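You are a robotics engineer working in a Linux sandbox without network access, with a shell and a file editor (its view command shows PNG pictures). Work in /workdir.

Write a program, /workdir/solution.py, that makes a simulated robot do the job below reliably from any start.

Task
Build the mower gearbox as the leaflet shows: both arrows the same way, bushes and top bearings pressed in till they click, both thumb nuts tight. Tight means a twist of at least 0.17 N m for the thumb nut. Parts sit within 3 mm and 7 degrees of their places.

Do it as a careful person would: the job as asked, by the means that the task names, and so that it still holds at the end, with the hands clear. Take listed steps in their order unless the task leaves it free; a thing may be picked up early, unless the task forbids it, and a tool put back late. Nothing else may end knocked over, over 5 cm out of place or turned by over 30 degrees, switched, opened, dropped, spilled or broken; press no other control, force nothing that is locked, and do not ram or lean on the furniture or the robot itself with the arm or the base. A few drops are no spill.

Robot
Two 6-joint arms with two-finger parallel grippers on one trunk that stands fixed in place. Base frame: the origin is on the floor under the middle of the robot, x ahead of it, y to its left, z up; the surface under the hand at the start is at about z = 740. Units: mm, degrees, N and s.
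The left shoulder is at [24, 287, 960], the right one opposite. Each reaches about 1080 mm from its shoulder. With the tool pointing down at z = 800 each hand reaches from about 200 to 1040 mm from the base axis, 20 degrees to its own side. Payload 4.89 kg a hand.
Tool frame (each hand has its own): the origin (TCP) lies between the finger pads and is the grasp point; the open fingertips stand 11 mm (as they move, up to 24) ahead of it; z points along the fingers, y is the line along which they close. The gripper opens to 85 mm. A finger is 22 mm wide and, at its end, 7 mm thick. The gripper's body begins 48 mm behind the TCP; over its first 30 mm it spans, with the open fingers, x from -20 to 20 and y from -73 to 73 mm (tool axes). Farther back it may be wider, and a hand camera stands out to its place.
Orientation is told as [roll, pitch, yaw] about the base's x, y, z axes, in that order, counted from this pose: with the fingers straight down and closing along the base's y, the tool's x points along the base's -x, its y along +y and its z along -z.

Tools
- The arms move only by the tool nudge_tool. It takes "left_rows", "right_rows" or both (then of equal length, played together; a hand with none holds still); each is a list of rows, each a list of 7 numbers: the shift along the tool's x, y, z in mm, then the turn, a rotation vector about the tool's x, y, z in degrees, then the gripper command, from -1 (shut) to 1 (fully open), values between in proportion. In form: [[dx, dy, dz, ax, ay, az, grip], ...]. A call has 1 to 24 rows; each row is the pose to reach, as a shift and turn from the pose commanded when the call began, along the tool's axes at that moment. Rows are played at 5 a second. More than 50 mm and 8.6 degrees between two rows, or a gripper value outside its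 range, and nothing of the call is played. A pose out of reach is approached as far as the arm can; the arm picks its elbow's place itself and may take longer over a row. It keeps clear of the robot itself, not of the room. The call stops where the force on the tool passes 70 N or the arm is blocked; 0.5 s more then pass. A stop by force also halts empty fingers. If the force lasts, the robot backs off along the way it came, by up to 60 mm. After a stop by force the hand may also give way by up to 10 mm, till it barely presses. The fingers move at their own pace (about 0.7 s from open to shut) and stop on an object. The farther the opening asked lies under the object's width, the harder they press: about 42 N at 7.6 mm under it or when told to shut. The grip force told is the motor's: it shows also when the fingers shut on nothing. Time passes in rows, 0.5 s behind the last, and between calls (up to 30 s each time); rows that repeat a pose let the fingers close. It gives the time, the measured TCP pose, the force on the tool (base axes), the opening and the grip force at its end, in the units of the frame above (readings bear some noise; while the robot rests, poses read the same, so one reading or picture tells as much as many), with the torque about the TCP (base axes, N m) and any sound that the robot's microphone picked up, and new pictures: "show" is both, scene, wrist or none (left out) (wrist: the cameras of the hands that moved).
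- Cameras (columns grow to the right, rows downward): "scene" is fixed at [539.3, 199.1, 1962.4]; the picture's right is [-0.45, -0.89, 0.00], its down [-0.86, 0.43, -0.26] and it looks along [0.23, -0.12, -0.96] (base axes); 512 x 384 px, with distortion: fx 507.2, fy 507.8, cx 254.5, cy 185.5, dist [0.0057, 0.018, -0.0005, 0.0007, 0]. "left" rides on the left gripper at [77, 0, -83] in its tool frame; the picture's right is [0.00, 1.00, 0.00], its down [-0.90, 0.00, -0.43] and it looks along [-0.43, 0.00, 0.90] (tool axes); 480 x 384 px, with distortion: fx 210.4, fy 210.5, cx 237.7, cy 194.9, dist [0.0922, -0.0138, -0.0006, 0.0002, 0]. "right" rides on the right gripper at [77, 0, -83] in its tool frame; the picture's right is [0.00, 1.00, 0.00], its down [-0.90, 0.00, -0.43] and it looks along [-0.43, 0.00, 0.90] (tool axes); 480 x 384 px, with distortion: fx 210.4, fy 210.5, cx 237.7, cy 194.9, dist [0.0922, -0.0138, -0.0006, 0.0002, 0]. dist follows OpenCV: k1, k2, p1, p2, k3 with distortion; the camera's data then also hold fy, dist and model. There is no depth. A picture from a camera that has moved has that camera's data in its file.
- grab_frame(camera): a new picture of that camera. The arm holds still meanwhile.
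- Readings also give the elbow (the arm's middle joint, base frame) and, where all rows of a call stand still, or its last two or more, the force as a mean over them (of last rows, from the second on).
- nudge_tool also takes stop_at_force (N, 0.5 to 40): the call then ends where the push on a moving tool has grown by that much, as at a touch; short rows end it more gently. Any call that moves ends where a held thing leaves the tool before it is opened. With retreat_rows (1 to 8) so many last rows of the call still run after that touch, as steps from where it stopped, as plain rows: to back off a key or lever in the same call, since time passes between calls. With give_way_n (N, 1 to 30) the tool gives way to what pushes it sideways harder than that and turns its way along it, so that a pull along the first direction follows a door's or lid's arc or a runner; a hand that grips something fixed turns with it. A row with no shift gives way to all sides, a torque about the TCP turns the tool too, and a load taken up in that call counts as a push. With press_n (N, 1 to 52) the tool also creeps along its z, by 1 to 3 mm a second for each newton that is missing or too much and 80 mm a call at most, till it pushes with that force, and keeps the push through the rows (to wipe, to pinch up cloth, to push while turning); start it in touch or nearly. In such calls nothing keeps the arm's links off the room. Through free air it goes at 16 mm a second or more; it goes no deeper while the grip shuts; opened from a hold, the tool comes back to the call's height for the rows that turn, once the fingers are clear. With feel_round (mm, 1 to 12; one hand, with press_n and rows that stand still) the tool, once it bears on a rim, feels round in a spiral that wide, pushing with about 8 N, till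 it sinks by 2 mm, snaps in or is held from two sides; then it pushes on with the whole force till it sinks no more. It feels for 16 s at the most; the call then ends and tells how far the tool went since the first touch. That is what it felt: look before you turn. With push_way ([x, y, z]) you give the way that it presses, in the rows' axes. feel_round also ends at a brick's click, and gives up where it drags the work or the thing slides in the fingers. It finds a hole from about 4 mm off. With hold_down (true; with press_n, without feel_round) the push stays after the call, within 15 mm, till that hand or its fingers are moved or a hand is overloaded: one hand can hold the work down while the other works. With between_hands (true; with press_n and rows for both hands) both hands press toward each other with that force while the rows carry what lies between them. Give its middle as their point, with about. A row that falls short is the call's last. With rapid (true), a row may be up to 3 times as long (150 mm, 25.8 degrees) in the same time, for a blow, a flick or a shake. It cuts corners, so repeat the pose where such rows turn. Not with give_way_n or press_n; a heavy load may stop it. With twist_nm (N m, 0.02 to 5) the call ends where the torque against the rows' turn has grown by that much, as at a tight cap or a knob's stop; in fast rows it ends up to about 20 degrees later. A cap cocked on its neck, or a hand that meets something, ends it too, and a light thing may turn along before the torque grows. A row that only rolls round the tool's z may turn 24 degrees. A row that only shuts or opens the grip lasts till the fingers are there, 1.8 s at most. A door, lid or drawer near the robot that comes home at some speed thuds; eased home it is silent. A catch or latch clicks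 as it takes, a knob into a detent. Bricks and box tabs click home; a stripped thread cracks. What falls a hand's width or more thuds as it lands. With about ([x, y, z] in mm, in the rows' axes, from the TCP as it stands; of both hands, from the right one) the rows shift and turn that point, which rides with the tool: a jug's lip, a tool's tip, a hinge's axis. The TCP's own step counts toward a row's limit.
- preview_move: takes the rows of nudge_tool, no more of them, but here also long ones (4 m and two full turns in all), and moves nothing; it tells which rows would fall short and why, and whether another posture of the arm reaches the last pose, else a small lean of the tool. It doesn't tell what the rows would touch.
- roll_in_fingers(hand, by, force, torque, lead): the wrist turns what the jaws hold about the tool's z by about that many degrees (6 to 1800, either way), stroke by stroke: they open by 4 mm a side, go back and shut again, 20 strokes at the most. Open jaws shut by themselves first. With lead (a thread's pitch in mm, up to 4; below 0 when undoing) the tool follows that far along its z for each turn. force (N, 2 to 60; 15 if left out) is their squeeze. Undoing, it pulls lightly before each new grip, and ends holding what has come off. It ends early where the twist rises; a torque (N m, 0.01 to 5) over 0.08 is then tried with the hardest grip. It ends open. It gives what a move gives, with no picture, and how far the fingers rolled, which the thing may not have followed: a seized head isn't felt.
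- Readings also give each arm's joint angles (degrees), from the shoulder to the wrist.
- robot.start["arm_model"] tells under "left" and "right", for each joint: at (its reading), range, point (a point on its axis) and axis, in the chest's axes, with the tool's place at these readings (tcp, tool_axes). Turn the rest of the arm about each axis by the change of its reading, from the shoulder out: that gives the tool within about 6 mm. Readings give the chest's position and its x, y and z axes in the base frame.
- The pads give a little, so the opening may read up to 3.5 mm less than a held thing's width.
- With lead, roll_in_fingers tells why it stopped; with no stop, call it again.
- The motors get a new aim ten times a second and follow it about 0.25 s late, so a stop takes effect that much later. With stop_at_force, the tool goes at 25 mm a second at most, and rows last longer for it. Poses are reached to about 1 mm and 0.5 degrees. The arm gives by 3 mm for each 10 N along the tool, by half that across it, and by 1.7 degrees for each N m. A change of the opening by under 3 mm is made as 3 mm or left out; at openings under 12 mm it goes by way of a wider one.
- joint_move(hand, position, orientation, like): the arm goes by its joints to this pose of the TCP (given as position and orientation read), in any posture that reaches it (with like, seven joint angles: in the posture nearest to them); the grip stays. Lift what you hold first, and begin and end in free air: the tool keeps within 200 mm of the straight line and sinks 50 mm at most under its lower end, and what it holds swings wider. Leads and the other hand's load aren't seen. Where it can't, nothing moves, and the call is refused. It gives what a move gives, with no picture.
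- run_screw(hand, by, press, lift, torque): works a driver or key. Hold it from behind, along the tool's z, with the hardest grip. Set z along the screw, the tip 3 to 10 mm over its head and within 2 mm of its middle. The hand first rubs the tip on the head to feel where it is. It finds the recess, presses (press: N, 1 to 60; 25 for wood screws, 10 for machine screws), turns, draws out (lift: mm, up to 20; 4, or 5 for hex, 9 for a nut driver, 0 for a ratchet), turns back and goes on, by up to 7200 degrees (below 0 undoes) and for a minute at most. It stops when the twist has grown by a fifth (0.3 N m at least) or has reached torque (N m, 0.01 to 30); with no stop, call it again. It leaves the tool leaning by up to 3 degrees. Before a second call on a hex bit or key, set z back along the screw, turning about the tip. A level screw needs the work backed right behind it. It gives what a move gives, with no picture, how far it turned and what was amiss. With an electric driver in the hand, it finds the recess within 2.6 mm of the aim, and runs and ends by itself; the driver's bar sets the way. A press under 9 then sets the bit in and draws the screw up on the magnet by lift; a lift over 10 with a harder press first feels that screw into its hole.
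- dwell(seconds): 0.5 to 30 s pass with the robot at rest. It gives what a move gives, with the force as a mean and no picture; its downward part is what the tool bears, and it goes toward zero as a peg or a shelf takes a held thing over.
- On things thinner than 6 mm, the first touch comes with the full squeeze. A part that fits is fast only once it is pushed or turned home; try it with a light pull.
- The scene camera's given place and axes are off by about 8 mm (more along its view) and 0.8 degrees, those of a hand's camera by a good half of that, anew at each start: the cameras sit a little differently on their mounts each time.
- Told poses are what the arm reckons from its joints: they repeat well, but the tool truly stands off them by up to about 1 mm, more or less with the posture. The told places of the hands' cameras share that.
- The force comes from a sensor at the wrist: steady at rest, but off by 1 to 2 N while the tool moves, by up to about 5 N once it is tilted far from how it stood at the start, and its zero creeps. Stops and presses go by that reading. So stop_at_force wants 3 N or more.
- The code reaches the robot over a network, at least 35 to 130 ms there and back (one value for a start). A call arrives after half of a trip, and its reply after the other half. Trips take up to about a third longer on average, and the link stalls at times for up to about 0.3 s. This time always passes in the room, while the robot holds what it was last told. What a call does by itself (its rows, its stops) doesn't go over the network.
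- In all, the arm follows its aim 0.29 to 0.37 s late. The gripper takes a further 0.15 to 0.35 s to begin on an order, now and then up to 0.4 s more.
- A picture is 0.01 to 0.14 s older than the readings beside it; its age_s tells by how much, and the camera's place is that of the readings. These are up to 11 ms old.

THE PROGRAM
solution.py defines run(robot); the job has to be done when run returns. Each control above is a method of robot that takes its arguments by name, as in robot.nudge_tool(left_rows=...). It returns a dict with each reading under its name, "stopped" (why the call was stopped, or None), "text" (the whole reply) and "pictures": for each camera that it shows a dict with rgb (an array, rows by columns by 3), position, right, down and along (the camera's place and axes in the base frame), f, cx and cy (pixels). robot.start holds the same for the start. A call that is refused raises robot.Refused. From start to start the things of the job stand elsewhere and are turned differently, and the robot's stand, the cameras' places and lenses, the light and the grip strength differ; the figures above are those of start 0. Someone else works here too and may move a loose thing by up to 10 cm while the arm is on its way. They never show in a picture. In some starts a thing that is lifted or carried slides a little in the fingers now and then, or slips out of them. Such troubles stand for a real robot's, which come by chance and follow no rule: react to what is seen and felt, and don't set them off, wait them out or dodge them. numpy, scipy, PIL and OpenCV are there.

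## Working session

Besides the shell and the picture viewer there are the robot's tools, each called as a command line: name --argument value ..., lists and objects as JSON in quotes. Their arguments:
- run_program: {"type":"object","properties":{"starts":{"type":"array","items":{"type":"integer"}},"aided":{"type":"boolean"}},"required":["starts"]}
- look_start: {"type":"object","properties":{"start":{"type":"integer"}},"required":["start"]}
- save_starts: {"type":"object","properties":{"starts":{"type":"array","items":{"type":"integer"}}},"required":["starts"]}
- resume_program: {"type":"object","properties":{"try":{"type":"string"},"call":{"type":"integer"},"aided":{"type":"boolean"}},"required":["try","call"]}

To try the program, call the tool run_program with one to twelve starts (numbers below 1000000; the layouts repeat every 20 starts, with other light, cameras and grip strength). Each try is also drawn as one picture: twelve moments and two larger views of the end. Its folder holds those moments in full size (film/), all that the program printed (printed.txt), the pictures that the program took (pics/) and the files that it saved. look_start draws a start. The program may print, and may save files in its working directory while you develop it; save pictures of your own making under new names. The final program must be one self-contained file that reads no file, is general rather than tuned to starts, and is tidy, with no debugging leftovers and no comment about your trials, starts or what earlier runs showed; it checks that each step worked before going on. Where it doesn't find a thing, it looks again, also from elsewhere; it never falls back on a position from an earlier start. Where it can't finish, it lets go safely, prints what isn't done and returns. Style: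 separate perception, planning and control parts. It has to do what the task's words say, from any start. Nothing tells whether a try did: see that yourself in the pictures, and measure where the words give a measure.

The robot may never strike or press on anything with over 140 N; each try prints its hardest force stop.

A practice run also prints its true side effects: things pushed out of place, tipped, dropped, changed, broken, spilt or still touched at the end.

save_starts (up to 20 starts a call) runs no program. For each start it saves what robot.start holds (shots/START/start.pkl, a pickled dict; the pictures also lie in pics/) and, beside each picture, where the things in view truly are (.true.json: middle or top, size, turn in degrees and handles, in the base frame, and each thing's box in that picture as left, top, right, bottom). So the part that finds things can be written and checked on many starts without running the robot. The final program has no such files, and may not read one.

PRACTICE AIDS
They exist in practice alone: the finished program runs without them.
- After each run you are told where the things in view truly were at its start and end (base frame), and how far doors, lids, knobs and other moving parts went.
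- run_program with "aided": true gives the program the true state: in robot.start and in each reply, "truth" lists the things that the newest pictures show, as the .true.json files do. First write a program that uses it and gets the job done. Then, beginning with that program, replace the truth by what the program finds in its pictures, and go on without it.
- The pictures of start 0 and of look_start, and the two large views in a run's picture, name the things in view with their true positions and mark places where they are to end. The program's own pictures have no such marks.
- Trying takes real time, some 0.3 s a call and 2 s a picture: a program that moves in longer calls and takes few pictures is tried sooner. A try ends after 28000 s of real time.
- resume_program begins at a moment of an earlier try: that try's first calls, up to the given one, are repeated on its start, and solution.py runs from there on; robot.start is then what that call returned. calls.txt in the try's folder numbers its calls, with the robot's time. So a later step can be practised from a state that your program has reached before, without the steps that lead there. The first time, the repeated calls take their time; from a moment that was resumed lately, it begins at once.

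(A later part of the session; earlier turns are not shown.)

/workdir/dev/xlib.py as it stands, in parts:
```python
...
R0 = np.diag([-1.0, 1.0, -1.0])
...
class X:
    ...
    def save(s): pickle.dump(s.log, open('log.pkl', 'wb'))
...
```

```bash
cd /workdir; d=$(ls -d runs/*/ | tail -1); cut -c1-210 $d/printed.txt | sed 's/ q \[[^]]*\]//' | grep -v "^chest\|elbow\|^left_"
```

```text
move left [ 600.  450. 1000.] -> [ 0.2  0.3 -0.1] [-0.2  0.   0. ] F [0.9, 0.0, -0.1] w 85.2 0.0 None t 2.4
move right [780. -60. 900.] -> [ 0.   0.4 -0.8] [-0.1  0.1  0. ] F [0.4, -0.1, 0.4] w 85.2 0.1 None t 4.8
move right [780. -60. 900.] -> [-0.1 -0.6  0.6] [0. 0. 0.] F [0.1, -0.3, 0.1] w 85.2 0.1 None t 5.8
move right [780. -60. 900.] -> [-0.1  0.3  0.6] [0. 0. 0.] F [0.3, 0.0, 0.5] w 85.2 0.0 None t 6.8
move right [780. -60. 900.] -> [ 0.2  0.3 -0.4] [0. 0. 0.] F [-0.3, 0.0, 0.2] w 85.2 0.0 None t 7.8
[780.1, -59.7, 899.6] [0.0, 0.0, 0.0]
move right [780.3 -60.  900. ] -> [ 0.6 -0.4 -0.5] [0. 0. 0.] F [0.0, -0.1, 0.2] w 85.2 0.1 None t 10.4
move right [780.6 -60.  900. ] -> [-0.7  0.2  0.8] [0. 0. 0.] F [-0.1, -0.3, 0.1] w 85.2 0.1 None t 11.4
move right [780.9 -60.  900. ] -> [ 0.1 -0.4 -0.5] [0. 0. 0.] F [-0.1, 0.1, 0.2] w 85.2 0.0 None t 12.4
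move right [780.9 -59.7 900. ] -> [0.2 0.3 0.3] [0. 0. 0.] F [0.1, -0.1, -0.2] w 85.2 0.1 None t 13.4
move right [780.9 -59.4 900. ] -> [ 0.3 -0.3  0.4] [0. 0. 0.] F [0.1, -0.1, 0.1] w 85.2 0.0 None t 14.4
move right [780.6 -59.4 900. ] -> [ 0.   0.1 -0.7] [0. 0. 0.] F [0.3, 0.0, -0.2] w 85.2 0.1 None t 15.4
move right [780.3 -59.4 900. ] -> [0.1 0.1 0.6] [0. 0. 0.] F [0.3, 0.0, -0.1] w 85.2 0.1 None t 16.4
move right [780. -60. 890.] -> [-0.3 -0.3 -0.1] [0. 0. 0.] F [0.0, 0.1, 0.5] w 85.2 0.0 None t 17.4
move right [780. -60. 890.] -> [-0.3 -0.2 -0.1] [0. 0. 0.] F [-0.1, 0.2, 0.4] w 85.2 0.1 None t 18.4
move right [780. -60. 880.] -> [-0.1 -0.1 -0.5] [0. 0. 0.] F [-0.2, 0.1, 0.3] w 85.2 0.1 None t 19.4
move right [780. -60. 870.] -> [0.3 0.8 0.1] [0. 0. 0.] F [-0.1, -0.4, 0.5] w 85.2 0.0 None t 20.4
move right [841.  -93.  857.6] -> [-0.1 -0.7  0.4] [0. 0. 0.] F [-0.3, 0.1, 0.0] w 85.2 0.0 None t 21.8
move right [ 845.5  -100.79  857.6 ] -> [ 0.2   0.79 -0.5 ] [ 0.05  0.09 -0.1 ] F [-0.4, 0.5, 0.1] w 85.2 0.1 None t 24.5
move right [ 854.5  -100.79  857.6 ] -> [ 0.3  -0.41  0.3 ] [-0.12 -0.19  0.3 ] F [-0.5, 0.3, 0.2] w 85.2 0.1 None t 27.3
move right [858.86 -94.56 857.6 ] -> [-0.66 -0.14 -0.1 ] [-0.02 -0.1  -0.1 ] F [-0.4, -0.2, 0.2] w 85.2 0.1 None t 29.8
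move right [850.   -89.1  830.51] -> [0.7  0.3  0.19] [-0.1  0.   0. ] F [0.0, -0.2, 0.2] w 85.2 0.1 None t 33.0
move right [853.38 -91.05 830.51] -> [-0.08  0.35 -0.31] [ 0.24 -0.21  0.  ] F [0.2, -0.2, 0.1] w 85.2 0.1 None t 35.7
move right [843.64 -86.64 857.6 ] -> [-0.14  0.24  0.1 ] [ 0.    0.28 -0.3 ] F [0.1, 0.0, -0.5] w 85.2 0.0 None t 38.8
move right [850.  -84.  857.6] -> [-0.2 -0.1  0.1] [ 0.  -0.2  0.1] F [-0.1, -0.4, 0.2] w 85.2 0.0 None t 41.1
move right [856.89 -87.21 857.6 ] -> [-0.09 -0.49  0.2 ] [0.08 0.06 0.1 ] F [0.0, -0.4, 0.0] w 85.2 0.0 None t 43.7
move right [853.74 -99.48 905.78] -> [ 0.46  0.08 -0.28] [0.17 0.1  0.1 ] F [0.1, -0.2, 0.5] w 85.2 0.0 None t 47.2
move right [816.05 -93.   851.94] -> [-0.25 -0.6   0.66] [-0.48  0.1  -0.23] F [0.4, -0.4, 0.0] w 85.2 0.0 None t 50.1
move right [850.   -68.08 854.79] -> [-0.2   0.58 -0.59] [ 0.1  -0.19 -0.03] F [-0.3, -0.4, 0.2] w 85.2 0.0 None t 53.6
move right [ 780. -200.  950.] -> [ 0.8 -0.1  0.3] [0.1 0.  0.1] F [0.3, -0.1, -0.4] w 85.2 0.2 None t 57.0
move right [ 900.3  -306.    873.57] -> [ 0.   -0.5  -0.47] [0.1 0.1 0.2] F [0.0, -0.1, 0.0] w 85.2 0.0 None t 59.0
move right [ 902.65 -310.07  873.57] -> [-0.45  0.37 -0.27] [-0.04  0.14 -0.2 ] F [0.0, 0.3, 0.7] w 85.2 0.0 None t 61.7
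move right [ 905.   -333.46  869.34] -> [ 0.3  -0.04  0.76] [-0.1   0.1  -0.07] F [-0.5, 0.4, 0.8] w 85.2 0.2 None t 63.8
move right [ 902.65 -301.93  873.57] -> [ 0.35 -0.17 -0.67] [-0.04 -0.14  0.1 ] F [0.3, 0.1, 0.0] w 85.2 0.0 None t 68.8
move right [ 909.77 -278.95  869.34] -> [-0.37 -0.25  0.26] [ 0.1  -0.02  0.1 ] F [0.0, -0.2, 0.3] w 85.2 0.1 None t 71.1
move right [ 700. -200.  900.] -> [ 0.1  1.  -0.4] [ 0.2 -0.  -0.2] F [-0.1, -0.4, 0.4] w 85.2 0.2 None t 74.7
move right [ 762.95 -326.    789.9 ] -> [ 0.35 -1.3   0.2 ] [ 0.  -0.1  0.2] F [-0.5, 0.5, 0.9] w 85.2 0.0 None t 76.7
move right [ 740.9  -331.36  804.56] -> [0.4  0.96 0.64] [-0.39  0.12 -0.23] F [-0.4, -0.2, 0.0] w 85.2 0.1 None t 79.4
move right [ 767.47 -345.69  786.06] -> [-0.47  0.29 -0.36] [ 0.29 -0.24  0.16] F [-0.6, -0.3, 1.4] w 85.2 0.1 None t 83.3
move right [ 700. -200.  900.] -> [0.8 0.1 0.2] [-0.2  0.3  0. ] F [0.1, -0.1, 0.5] w 85.2 0.0 None t 85.5
move right [ 754.95 -237.    788.9 ] -> [-0.05 -0.1  -0.2 ] [ 0.1 -0.1 -0.1] F [-0.4, -0.4, 0.8] w 85.2 0.1 None t 87.3
move right [ 732.9  -242.36  803.56] -> [ 0.4   0.06 -0.16] [ 0.17 -0.31 -0.07] F [-0.2, 0.4, 0.2] w 85.2 0.0 None t 90.0
move right [ 759.47 -256.69  785.06] -> [ 0.13 -0.11  0.24] [-0.08  0.2   0.17] F [-0.5, 0.1, 1.0] w 85.2 0.2 None t 93.9
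move right [ 700. -200.  900.] -> [-0.7  0.8  0.4] [-0.1  0.  -0.1] F [-0.4, 0.1, 0.3] w 85.2 0.1 None t 96.2
move right [694.95 -80.   788.9 ] -> [-0.35  0.   -0.11] [-0.1  0.  -0.1] F [0.0, -0.2, 0.4] w 85.2 0.1 None t 98.2
move right [672.9  -85.36 803.56] -> [ 0.3  -0.44 -0.16] [0.13 0.03 0.23] F [-0.1, 0.2, 0.4] w 85.2 0.0 None t 100.9
move right [699.47 -99.69 785.06] -> [ 0.33 -0.61 -0.06] [-0.14  0.12 -0.03] F [-0.5, 0.3, 1.2] w 85.2 0.0 None t 104.8
move right [ 700. -200.  900.] -> [-0.2 -0.3 -0.5] [ 0.1  0.1 -0.2] F [-0.4, 0.4, -0.2] w 85.2 0.0 None t 107.0
move right [ 700. -450.  800.] -> [ 0.9 -0.1  0. ] [ 0.1 -0.2  0.3] F [-0.3, 0.3, 0.4] w 85.2 0.0 None t 109.2
move right [ 700. -450.  790.] -> [-0.2  0.3  0.4] [-0.  -0.2 -0.2] F [0.1, 0.0, 0.6] w 85.2 0.2 None t 111.4
move right [ 700. -450.  772.] -> [ 0.   0.4 -0.3] [0. 0. 0.] F [0.1, 0.1, 1.3] w 85.2 0.0 None t 112.5
move right [ 700. -450.  740.] -> [ 0.2  0.3 10.7] [0. 0. 0.] F [-0.7, -0.1, 1.3] w 85.2 0.1 stopped in row 14 (right hand): the force on the tool changed by as mu
clock: 115.8
right_position: [700.2, -449.7, 750.7]
right_orientation: [0.0, -0.2, -0.2]
right_wrist_force: [-0.7, -0.1, 1.3]
right_moment: [-0.04, -0.08, 0.0]
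right_grip_width: 85.2
right_grasp_force: 0.1
right_joint angles: [-14.7, 39.3, 0.0, 99.8, 139.3, 90.0, -14.5]
right joints allow a turn about the tool's z of: [190.0, -160.0]
stopped in row 14 (right hand): the force on the tool changed by as much as was asked; the commanded pose now lies on the row's line, as far along as the tool got
[700.2, -449.6, 750.8] [-0.7, -0.3, 0.7]
move right [ 700. -450.  790.] -> [-0.3 -0.6 -0.2] [0.2 0.3 0.3] F [-0.2, 0.1, -0.3] w 64.3 0.1 None t 119.2
move right [ 700. -450.  772.] -> [0.6 0.3 0. ] [0. 0. 0.] F [-0.3, -0.1, 0.6] w 64.3 0.1 None t 120.3
move right [ 700. -450.  740.] -> [ 0.5 -0.3 17.8] [-0.2 -0.1  0. ] F [0.0, 0.7, 1.1] w 64.3 0.1 stopped in row 11 (right hand): the force on the tool changed by a
[700.5, -450.3, 757.8]
[699.8, -449.9, 757.9] [-0.4, -0.4, 0.4]
move right [ 700. -450.  790.] -> [-0.2  0.  -0.4] [ 0.1  0.2 -0.2] F [-0.2, 0.1, 0.3] w 42.5 0.1 None t 126.4
move right [ 700. -450.  772.] -> [ 0.1 -0.3  0.3] [0. 0. 0.] F [-0.6, -0.1, 0.5] w 42.5 0.0 None t 127.5
move right [ 700. -450.  740.] -> [ 0.5 -0.3 22.3] [-0.1  0.   0. ] F [-0.7, 0.2, 1.3] w 42.5 0.6 stopped in row 8 (right hand): the force on the tool changed by a
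[700.5, -450.3, 762.3]
[700.5, -450.3, 762.3] [-0.3, -0.1, 0.5]
move right [ 700. -450.  790.] -> [-1.   0.6 -0.2] [-0.2 -0.2 -0.2] F [-0.7, 0.8, 0.1] w 21.1 0.1 None t 133.0
move right [ 700. -450.  772.] -> [ 0.4 -0.1  0. ] [ 0.1 -0.   0. ] F [-0.7, -0.3, 0.9] w 21.1 0.1 None t 134.2
move right [ 700. -450.  740.] -> [ 0.3 -0.2 24.1] [0. 0. 0.] F [-0.5, 0.2, 1.4] w 21.1 0.1 stopped in row 7 (right hand): the force on the tool changed by as much
[700.3, -450.2, 764.1]
[700.3, -450.2, 764.1] [-0.6, 0.0, 0.6]
move right [ 700. -450.  790.] -> [ 0.3 -0.3 -0.4] [0.1 0.2 0.3] F [-0.3, 0.1, -0.3] w 0.0 30.9 None t 139.4
move right [ 700. -450.  772.] -> [0.2 0.6 0.2] [0. 0. 0.] F [-0.8, 0.1, 0.5] w 0.0 30.4 None t 140.6
move right [ 700. -450.  740.] -> [ 0.1  0.6 23.8] [0. 0. 0.] F [-0.1, 0.2, 1.3] w 0.0 29.9 stopped in row 7 (right hand): the force on the tool changed by as much
[700.1, -449.4, 763.8]
[700.1, -449.4, 763.8] [-0.3, 0.0, 0.9]
move right [ 700. -450.  900.] -> [-0.7  0.7  0.1] [-0.2 -0.4  0. ] F [-0.5, 0.3, -0.3] w 85.2 0.0 None t 145.3
move right [ 650. -150.  950.] -> [1.1 0.  0.3] [-0.1  0.2 -0.2] F [0.1, -0.3, 0.1] w 85.2 0.2 None t 148.0
move left [ 620.     33.74 1085.18] -> [-0.1  -0.34  0.12] [0.1 0.  0.1] F [-2.1, -0.2, 1.2] w 85.2 0.0 None t 151.6
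move right [ 650. -150.  950.] -> [-0.1  0.1  0. ] [0.1 0.  0.2] F [-0.5, 0.1, 0.6] w 85.2 0.1 None t 155.0
move right [ 650. -150.  950.] -> [-0.1  0.1  0.1] [0.1 0.  0.1] F [-0.4, -0.3, 0.5] w 25.2 0.0 None t 157.1
move right [ 650. -150.  950.] -> [-0.2  1.3  0.3] [ -0.15  -0.01 -81.7 ] F [-0.6, -0.3, 0.1] w 25.2 0.0 None t 160.6
move left [ 600.  450. 1000.] -> [ 0.7 -0.4 -0.4] [-0.1 -0.1 -0.1] F [0.9, -0.9, 0.0] w 85.2 0.1 None t 164.2
move right [789. -97. 880.] -> [-138.7  -51.2   69.7] [  -0.14   -0.16 -171.8 ] F [-0.9, 0.3, 0.4] w 42.5 0.1 None t 165.8
move right [789. -97. 820.] -> [-0.3 -0.2  0.4] [-0.01  0.1   0.  ] F [-0.3, -0.1, 0.5] w 42.5 0.1 None t 167.6
move right [789. -97. 820.] -> [0.  0.8 0. ] [ 0.11 -0.08 -0.  ] F [-0.6, 0.1, 0.9] w 7.7 41.9 None t 170.4
move right [769. -97. 820.] -> [ 2.3 -0.8  0.2] [-0.25 -0.34  0.1 ] F [7.5, 0.4, 0.6] w 7.7 41.5 None t 173.6
clock: 173.6
right_position: [771.3, -97.8, 820.2]
right_orientation: [0.3, 0.2, -171.7]
right_wrist_force: [7.5, 0.4, 0.6]
right_moment: [0.07, -0.08, 0.03]
right_grip_width: 7.7
right_grasp_force: 41.5
right_joint angles: [14.6, 48.7, 0.0, 68.4, 117.3, 90.3, -173.7]
right joints allow a turn about the tool's z of: [340.0, 0.0]
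move right [771.3 -97.8 820.2] -> [0. 0. 0.] [0. 0. 0.] F [0.4, 0.1, 1.0] w 43.2 0.0 None t 176.6
move right [769. -97. 900.] -> [-2.5  0.1 -0.1] [-0.14  0.28 -0.  ] F [-0.7, 0.4, 0.1] w 43.2 0.1 None t 177.8
```

```bash
cd /workdir; python3 - <<'E'
import pickle,cv2,numpy as np
L=pickle.load(open('runs/004_start0/log.pkl','rb'))
print([(i,t) for i,(t,c,_,_) in enumerate(L)])
im=lambda i:L[i][2]['pictures'][L[i][1]]['rgb'][:,:,::-1]
H=[i for i,l in enumerate(L) if l[0]=='hand']
F=[i for i,l in enumerate(L) if l[0] in('finger',)]
ims=[im(i)[::-1,::-1] for i in H]+[im(F[1]),im(F[2]),im(F[3]),im(F[4]),im(len(L)-1)]
cv2.imwrite('tmp/a.png',np.vstack([np.hstack(ims[i*3:i*3+3]) for i in range(3)]))
z=lambda i,r=60,f=3:cv2.resize(im(i)[195-r:195+r,238-r:238+r],None,fx=f,fy=f,interpolation=cv2.INTER_CUBIC)
ims=[z(18),z(19),z(21),z(22),z(24),z(25)]
L=pickle.load(open('runs/003_start0/log.pkl','rb'))
ims+=[z(i) for i in (7,8,9,10,11,12)]
cv2.imwrite('tmp/b.png',np.vstack([np.hstack(ims[i*4:i*4+4]) for i in range(3)]))
E
```

```text
[(0, 'base'), (1, 'base'), (2, 'base'), (3, 'base'), (4, 'base'), (5, 'base'), (6, 'base'), (7, 'base'), (8, 'base'), (9, 'base'), (10, 'base'), (11, 'base'), (12, 'cover'), (13, 'cover'), (14, 'cover'), (15, 'cover'), (16, 'cover'), (17, 'pulley'), (18, 'pulley'), (19, 'pulley'), (20, 'bearing'), (21, 'bearing'), (22, 'bearing'), (23, 'nut'), (24, 'nut'), (25, 'nut'), (26, 'finger'), (27, 'finger'), (28, 'finger'), (29, 'finger'), (30, 'finger'), (31, 'hand'), (32, 'hand'), (33, 'hand'), (34, 'hand'), (35, 'stud')]
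```

View /workdir/tmp/a.png

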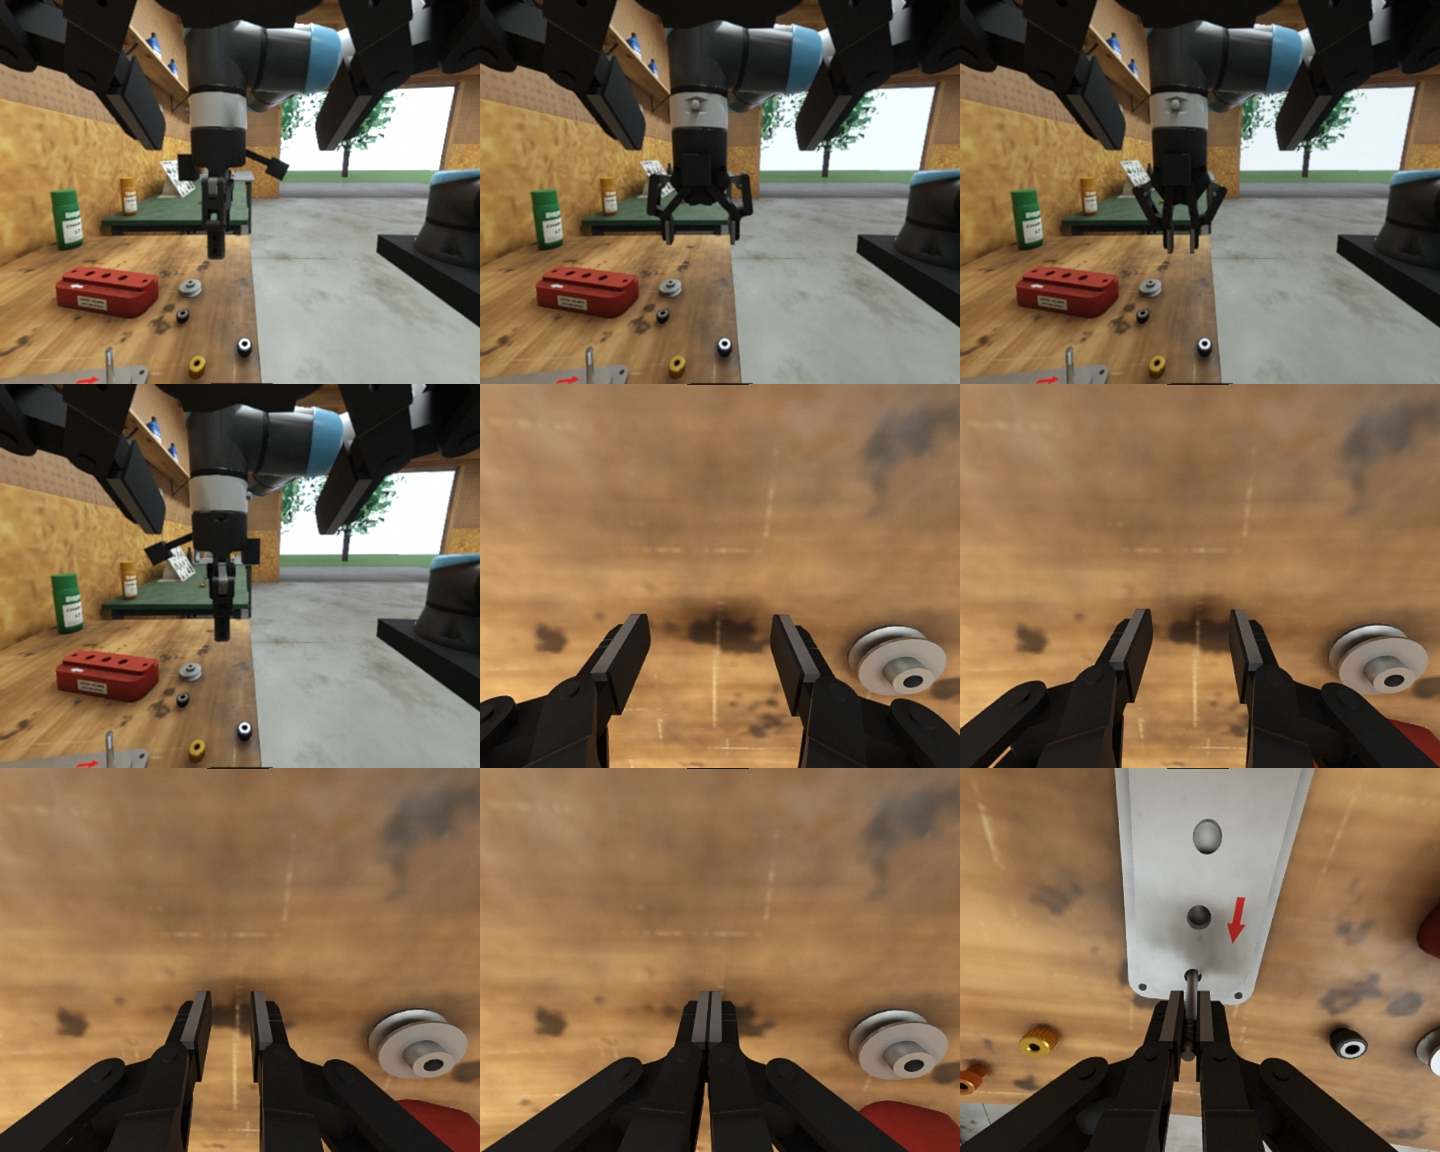

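View /workdir/tmp/b.png

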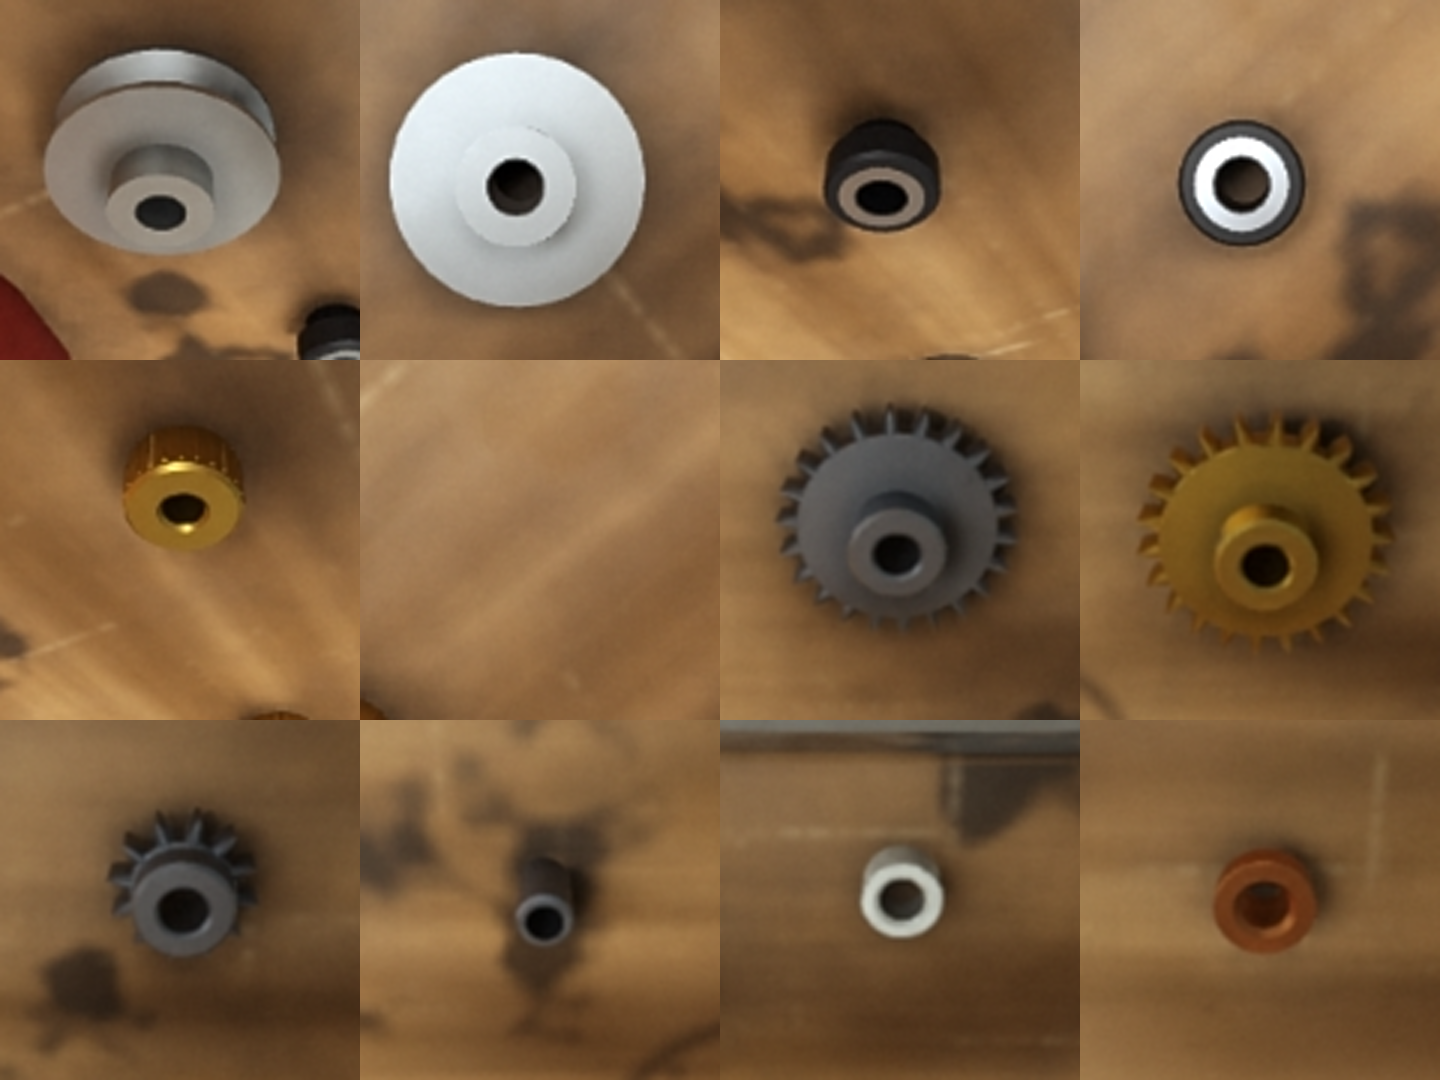

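```bash
cd /workdir; cat > dev/vw.py <<'E'
import numpy as np, cv2, pickle
from scipy.spatial.transform import Rotation as Rot
np.set_printoptions(suppress=True, precision=2, linewidth=200)
class V:
    def __init__(s,p,corr=np.zeros(6)):
        s.rgb=p['rgb']; s.im=p['rgb'].astype(np.float32)
        R=np.array([p['right'],p['down'],p['along']],float).T
        u,_,vt=np.linalg.svd(R); s.R0=u@vt; s.p0=np.array(p['position'],float)
        s.f=np.array([p['f'],p['fy']]); s.c=np.array([p['cx'],p['cy']]); s.d=np.array(p['dist']); s.set(corr)
    def set(s,c):
        s.p=s.p0+s.R0@c[:3]; s.R=s.R0@Rot.from_rotvec(c[3:6],degrees=True).as_matrix()
    def proj(s,P):
        q=(np.asarray(P,float)-s.p)@s.R; x=q[...,0]/q[...,2]; y=q[...,1]/q[...,2]; r=x*x+y*y; k1,k2,p1,p2,k3=s.d
        g=1+r*(k1+r*(k2+r*k3))
        return np.stack([x*g+2*p1*x*y+p2*(r+2*x*x),y*g+p1*(r+2*y*y)+2*p2*x*y],-1)*s.f+s.c
    def samp(s,uv,interp=cv2.INTER_CUBIC):
        uv=uv.astype(np.float32); return cv2.remap(s.im,uv[...,0],uv[...,1],interp)
    def rect(s,c,z,hx,hy,res,yaw=0):
        a,b=np.meshgrid(np.arange(-hx,hx,res),np.arange(hy,-hy,-res)); t=np.radians(yaw)
        P=np.stack([c[0]+a*np.cos(t)-b*np.sin(t),c[1]+a*np.sin(t)+b*np.cos(t),a*0+z],-1)
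        return np.clip(s.samp(s.proj(P)),0,255).astype(np.uint8)[:,:,::-1].copy()
def load(run): 
    L=pickle.load(open(f'/workdir/runs/{run}/log.pkl','rb')); return [(t,c,V(r['pictures'][c])) for t,c,r,_ in L]
E
python3 - <<'E'
import sys; sys.path.insert(0,'dev')
from vw import *
L=load('004_start0')
ims=[L[i][2].rect((877,-93),758,130,58,0.36,3) for i in (1,2,4,7,9,11)]
row=np.vstack([np.hstack(ims[i*2:i*2+2]) for i in range(3)])
ims=[L[i][2].rect((918,-306),796,130,58,0.36,166) for i in (14,16)]
row=np.vstack([row,np.hstack(ims)])
cv2.imwrite('tmp/a.png',row)
cv2.imwrite('tmp/b.png',np.hstack([L[i][2].rgb[:,:,::-1] for i in (23,24,25)]))
E
```

```text
(no output)
```

View /workdir/tmp/a.png

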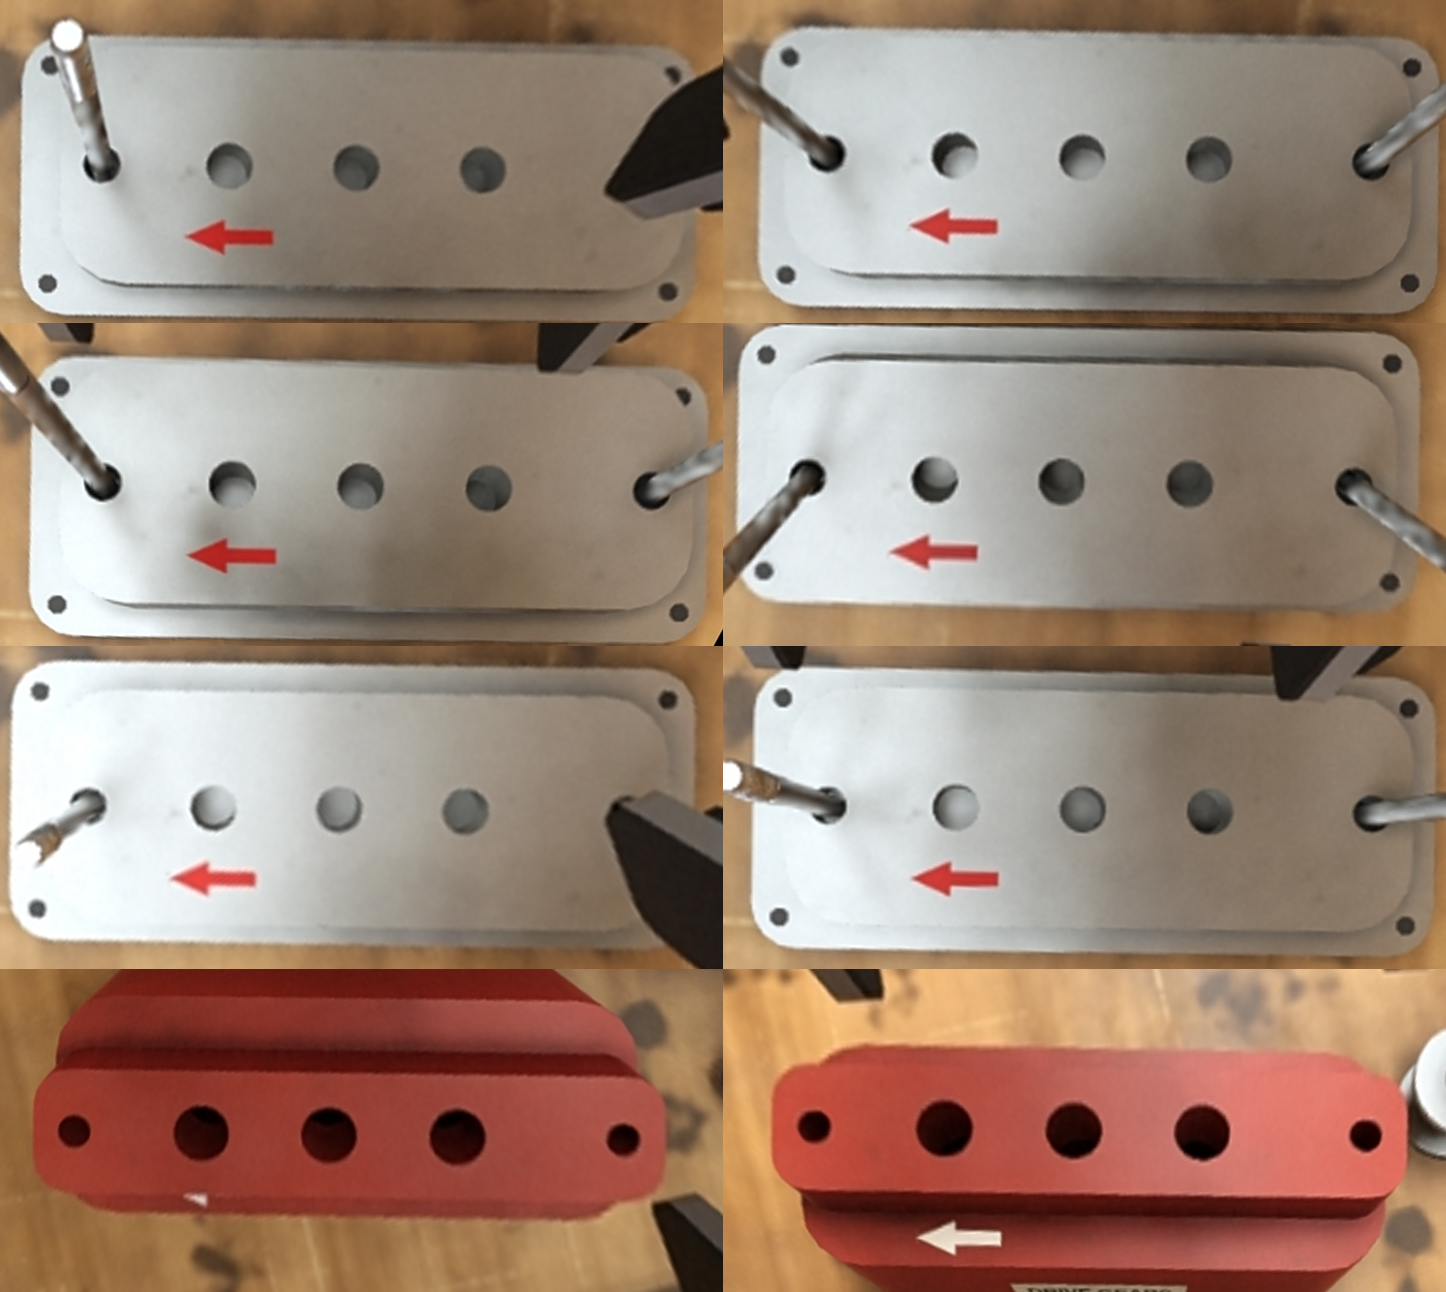

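View /workdir/tmp/b.png

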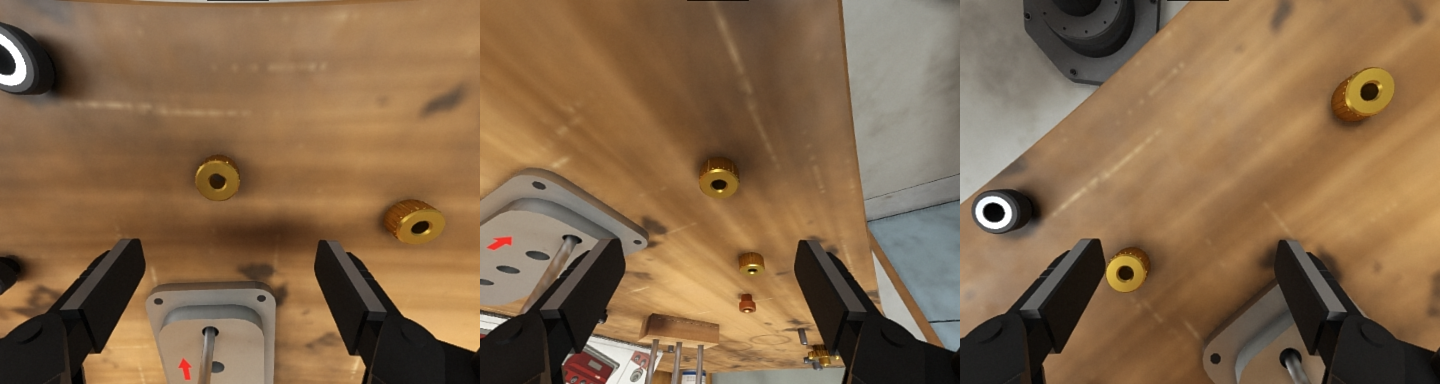

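```bash
cd /workdir; cat >> dev/vw.py <<'E'
from scipy.optimize import least_squares
from scipy.ndimage import gaussian_filter1d
def edges(v,P,N,reach=2.0,pol=0):
    T=np.cross([0,0,1.],N); uv=v.proj(P); t=v.proj(P+0.1*T)-uv; n=np.stack([t[:,1],-t[:,0]],-1); n/=np.linalg.norm(n,axis=1,keepdims=True)
    n*=np.sign(((v.proj(P+0.1*N)-uv)*n).sum(1))[:,None]
    s=np.arange(-reach-2,reach+2.01,0.25); pr=v.samp(uv[:,None]+s[None,:,None]*n[:,None])
    g=gaussian_filter1d(pr,2.0,axis=1,order=1,mode='nearest')*4
    sc=np.linalg.norm(g,axis=2)/3**.5 if pol==0 else g.mean(2)*pol
    sc=sc[:,7:-7]; s=s[7:-7]; k=sc[:,1:-1].argmax(1)+1; i=np.arange(len(k)); a,b,c=sc[i,k-1],sc[i,k],sc[i,k+1]
    ok=(b>=a)&(b>=c)&(b>4)&(uv[:,0]>4)&(uv[:,0]<v.im.shape[1]-5)&(uv[:,1]>4)&(uv[:,1]<v.im.shape[0]-5)
    off=s[k]+0.25*0.5*(a-c)/np.minimum(a-2*b+c,-1e-6)
    return uv+off[:,None]*n,n,ok,b
def circ(c,r,n=32):
    a=np.arange(n)*2*np.pi/n; N=np.stack([np.cos(a),np.sin(a),0*a],-1); return np.array(c)+r*N,N
def place(P,x,y,yaw,z=0):
    return P@Rot.from_euler('z',yaw,degrees=True).as_matrix().T+[x,y,z]
E
cat > dev/ba1.py <<'E'
import sys; sys.path.insert(0,'dev')
from vw import *
L=load('004_start0'); VS=[l[2] for l in L[:12]]
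names='x y yaw zt zf u1 u2 u3 ua ub rh rs da db dv rd'.split()
g0=np.array([877,-93,182,758,748,46,0,-45,92,-104,8.2,6.5,110,-114,40,3.1])
def model(g):
    x,y,yaw,zt,zf,u1,u2,u3,ua,ub,rh,rs,da,db,dv,rd=g
    C=[circ((u,0,zt),rh) for u in (u1,0,u3)]+[circ((u,0,zt),rs) for u in (ua,ub)]+[circ((u,s*dv,zf),rd,16) for u in (da,db) for s in (1,-1)]
    return place(np.vstack([c[0] for c in C]),x,y,yaw),place(np.vstack([c[1] for c in C]),0,0,yaw)
# coarse per-view alignment
P,N=model(g0); offs=[]
for v in VS:
    best=[]
    for dx in np.arange(-10,10,.7):
        for dy in np.arange(-10,10,.7):
            Q=P[:96]+[dx,dy,0]; a=v.samp(v.proj(Q+N[:96]*1.2)[None]).mean(-1)-v.samp(v.proj(Q-N[:96]*1.2)[None]).mean(-1); best.append((a.mean(),dx,dy))
    offs.append(max(best)[1:])
obs=[edges(v,P+[*o,0],N,3,1) for v,o in zip(VS,offs)]
p=np.r_[np.zeros(6),g0]
for it in range(5):
    def res(p):
        P,N=model(p[6:]); out=[]
        for v,(e,n,ok,w) in zip(VS,obs):
            v.set(p[:6]); out.append((((v.proj(P)-e)*n).sum(1))[ok])
        return np.concatenate(out+[[p[12]]])
    r=least_squares(res,p,loss='cauchy',f_scale=0.3 if it else 1); p=r.x
    print(np.median(abs(r.fun)),p[:6],dict(zip(names,np.round(p[6:],2).tolist())))
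    P,N=model(p[6:]); res(p); obs=[edges(v,P,N,1.5,1) for v in VS]
for v,(e,n,ok,w) in zip(VS,obs):
    r=least_squares(lambda d:(((v.proj(P+d)-e)*n).sum(1))[ok],np.zeros(3),loss='cauchy',f_scale=.3); print(r.x,np.median(abs(r.fun)).round(3),ok.sum())
np.save('tmp/cal0r.npy',p)
E
python3 dev/ba1.py
```

```text
0.14295453391892704 [ 4.96  0.11 10.58 -0.11 -0.39 -0.23] {'x': 871.36, 'y': -93.05, 'yaw': 182.31, 'zt': 758.08, 'zf': 748.34, 'u1': 43.45, 'u2': 0.0, 'u3': -43.49, 'ua': 87.01, 'ub': -99.04, 'rh': 7.84, 'rs': 6.29, 'da': 106.2, 'db': -109.01, 'dv': 38.87, 'rd': 2.59}
0.1143840727185236 [ 5.09 -0.01 11.95 -0.13 -0.44 -0.21] {'x': 871.2, 'y': -93.07, 'yaw': 182.29, 'zt': 757.99, 'zf': 747.2, 'u1': 43.16, 'u2': -0.0, 'u3': -43.19, 'ua': 86.4, 'ub': -98.38, 'rh': 7.79, 'rs': 6.24, 'da': 106.38, 'db': -109.35, 'dv': 39.11, 'rd': 3.16}
0.11741988635265238 [ 5.08 -0.03 12.09 -0.13 -0.44 -0.21] {'x': 871.19, 'y': -93.07, 'yaw': 182.3, 'zt': 757.97, 'zf': 747.11, 'u1': 43.13, 'u2': 0.0, 'u3': -43.17, 'ua': 86.35, 'ub': -98.31, 'rh': 7.79, 'rs': 6.24, 'da': 106.39, 'db': -109.25, 'dv': 39.13, 'rd': 3.27}
0.115916082093679 [ 5.05 -0.04 12.16 -0.14 -0.43 -0.23] {'x': 871.18, 'y': -93.06, 'yaw': 182.32, 'zt': 757.97, 'zf': 747.11, 'u1': 43.11, 'u2': 0.0, 'u3': -43.15, 'ua': 86.31, 'ub': -98.27, 'rh': 7.79, 'rs': 6.23, 'da': 106.35, 'db': -109.75, 'dv': 39.11, 'rd': 3.27}
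0.11676120004406432 [ 5.05 -0.06 12.21 -0.14 -0.43 -0.23] {'x': 871.18, 'y': -93.06, 'yaw': 182.32, 'zt': 757.96, 'zf': 747.11, 'u1': 43.1, 'u2': 0.0, 'u3': -43.14, 'ua': 86.29, 'ub': -98.25, 'rh': 7.78, 'rs': 6.23, 'da': 106.32, 'db': -110.13, 'dv': 39.1, 'rd': 3.27}
[ 0.08 -0.02 -0.1 ] 0.081 183
[-0.18  0.16 -0.08] 0.08 162
[-0.07  0.   -0.03] 0.076 180
[ 0.09  0.16 -0.26] 0.111 191
[-0.03 -0.01  0.01] 0.08 184
[ 0.09 -0.01  0.03] 0.103 180
[-0.16  0.03  0.12] 0.084 172
[0.1  0.09 0.2 ] 0.09 184
[-0.07 -0.09  0.07] 0.103 184
[ 0.09  0.01 -0.25] 0.108 181
[-0.07 -0.01 -0.06] 0.084 173
[ 0.17 -0.06 -0.05] 0.092 196
```

```bash
cd /workdir; cat > dev/ba2.py <<'E'
import sys; sys.path.insert(0,'dev')
from vw import *
L=load('004_start0'); p=np.load('tmp/cal0r.npy')
for l in L: l[2].set(p[:6])
def fitgen(VS,model,g0,names,pol=0,reaches=(3,2,1.5,1.5)):
    g=np.array(g0,float)
    for rch in reaches:
        P,N=model(g); obs=[edges(v,P,N,rch,pol) for v in VS]
        def res(g):
            P,N=model(g); return np.concatenate([(((v.proj(P)-e)*n).sum(1))[ok] for v,(e,n,ok,w) in zip(VS,obs)])
        r=least_squares(res,g,loss='cauchy',f_scale=.3); g=r.x
    print(round(np.median(abs(r.fun)),3),dict(zip(names.split(),np.round(g,2).tolist()))); return g
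def cat(C,x=0,y=0,yaw=0): return place(np.vstack([c[0] for c in C]),x,y,yaw),place(np.vstack([c[1] for c in C]),0,0,yaw)
def line(a,b,nrm,n=30): return np.linspace(a,b,n),np.tile(np.array(nrm,float),(n,1))
def grid(im,res,hx,hy):
    for u in range(-120,121,20):
        cv2.line(im,(int((u+hx)/res),0),(int((u+hx)/res),8),(0,255,0)); cv2.putText(im,str(u),(int((u+hx)/res)-10,20),0,.4,(0,255,0))
    for u in range(-40,41,10):
        cv2.line(im,(0,int((hy-u)/res)),(8,int((hy-u)/res)),(0,255,0)); cv2.putText(im,str(u),(10,int((hy-u)/res)+4),0,.4,(0,255,0))
    return im
if __name__=='__main__':
    B=[l[2] for l in L[:12]]; x,y,yaw=p[6:9]
    C=[l[2] for l in L[12:17]]
    def cov(g):
        x,y,yaw,z,u1,u3,ua,ub,rh,rs=g
        return cat([circ((u,0,z),rh) for u in (u1,0,u3)]+[circ((u,0,z),rs) for u in (ua,ub)],x,y,yaw)
    g=fitgen(C,cov,[918+6*np.cos(np.radians(14)),-306-6*np.sin(np.radians(14)),-14.5,796,43.2,-43.2,86.2,-98.2,9,5.3],'x y yaw z u1 u3 ua ub rh rs',1,(5,3,2,1.5,1.5))
    np.save('tmp/cover0.npy',g)
    ims=[grid(np.median([v.rect((x,y),z,135,56,.36,yaw) for v in B],0).astype(np.uint8),.36,135,56) for z in (758,748,746,744)]
    ims+=[grid(np.median([v.rect(g[:2],z,135,56,.36,g[2]) for v in C],0).astype(np.uint8),.36,135,56) for z in (796,784)]
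    cv2.imwrite('tmp/a.png',np.vstack([np.hstack(ims[i*2:i*2+2]) for i in range(3)]))
E
python3 dev/ba2.py
```

```text
0.104 {'x': 924.26, 'y': -307.12, 'yaw': -14.57, 'z': 796.01, 'u1': 43.11, 'u3': -43.11, 'ua': 86.19, 'ub': -98.24, 'rh': 9.3, 'rs': 5.4}
```

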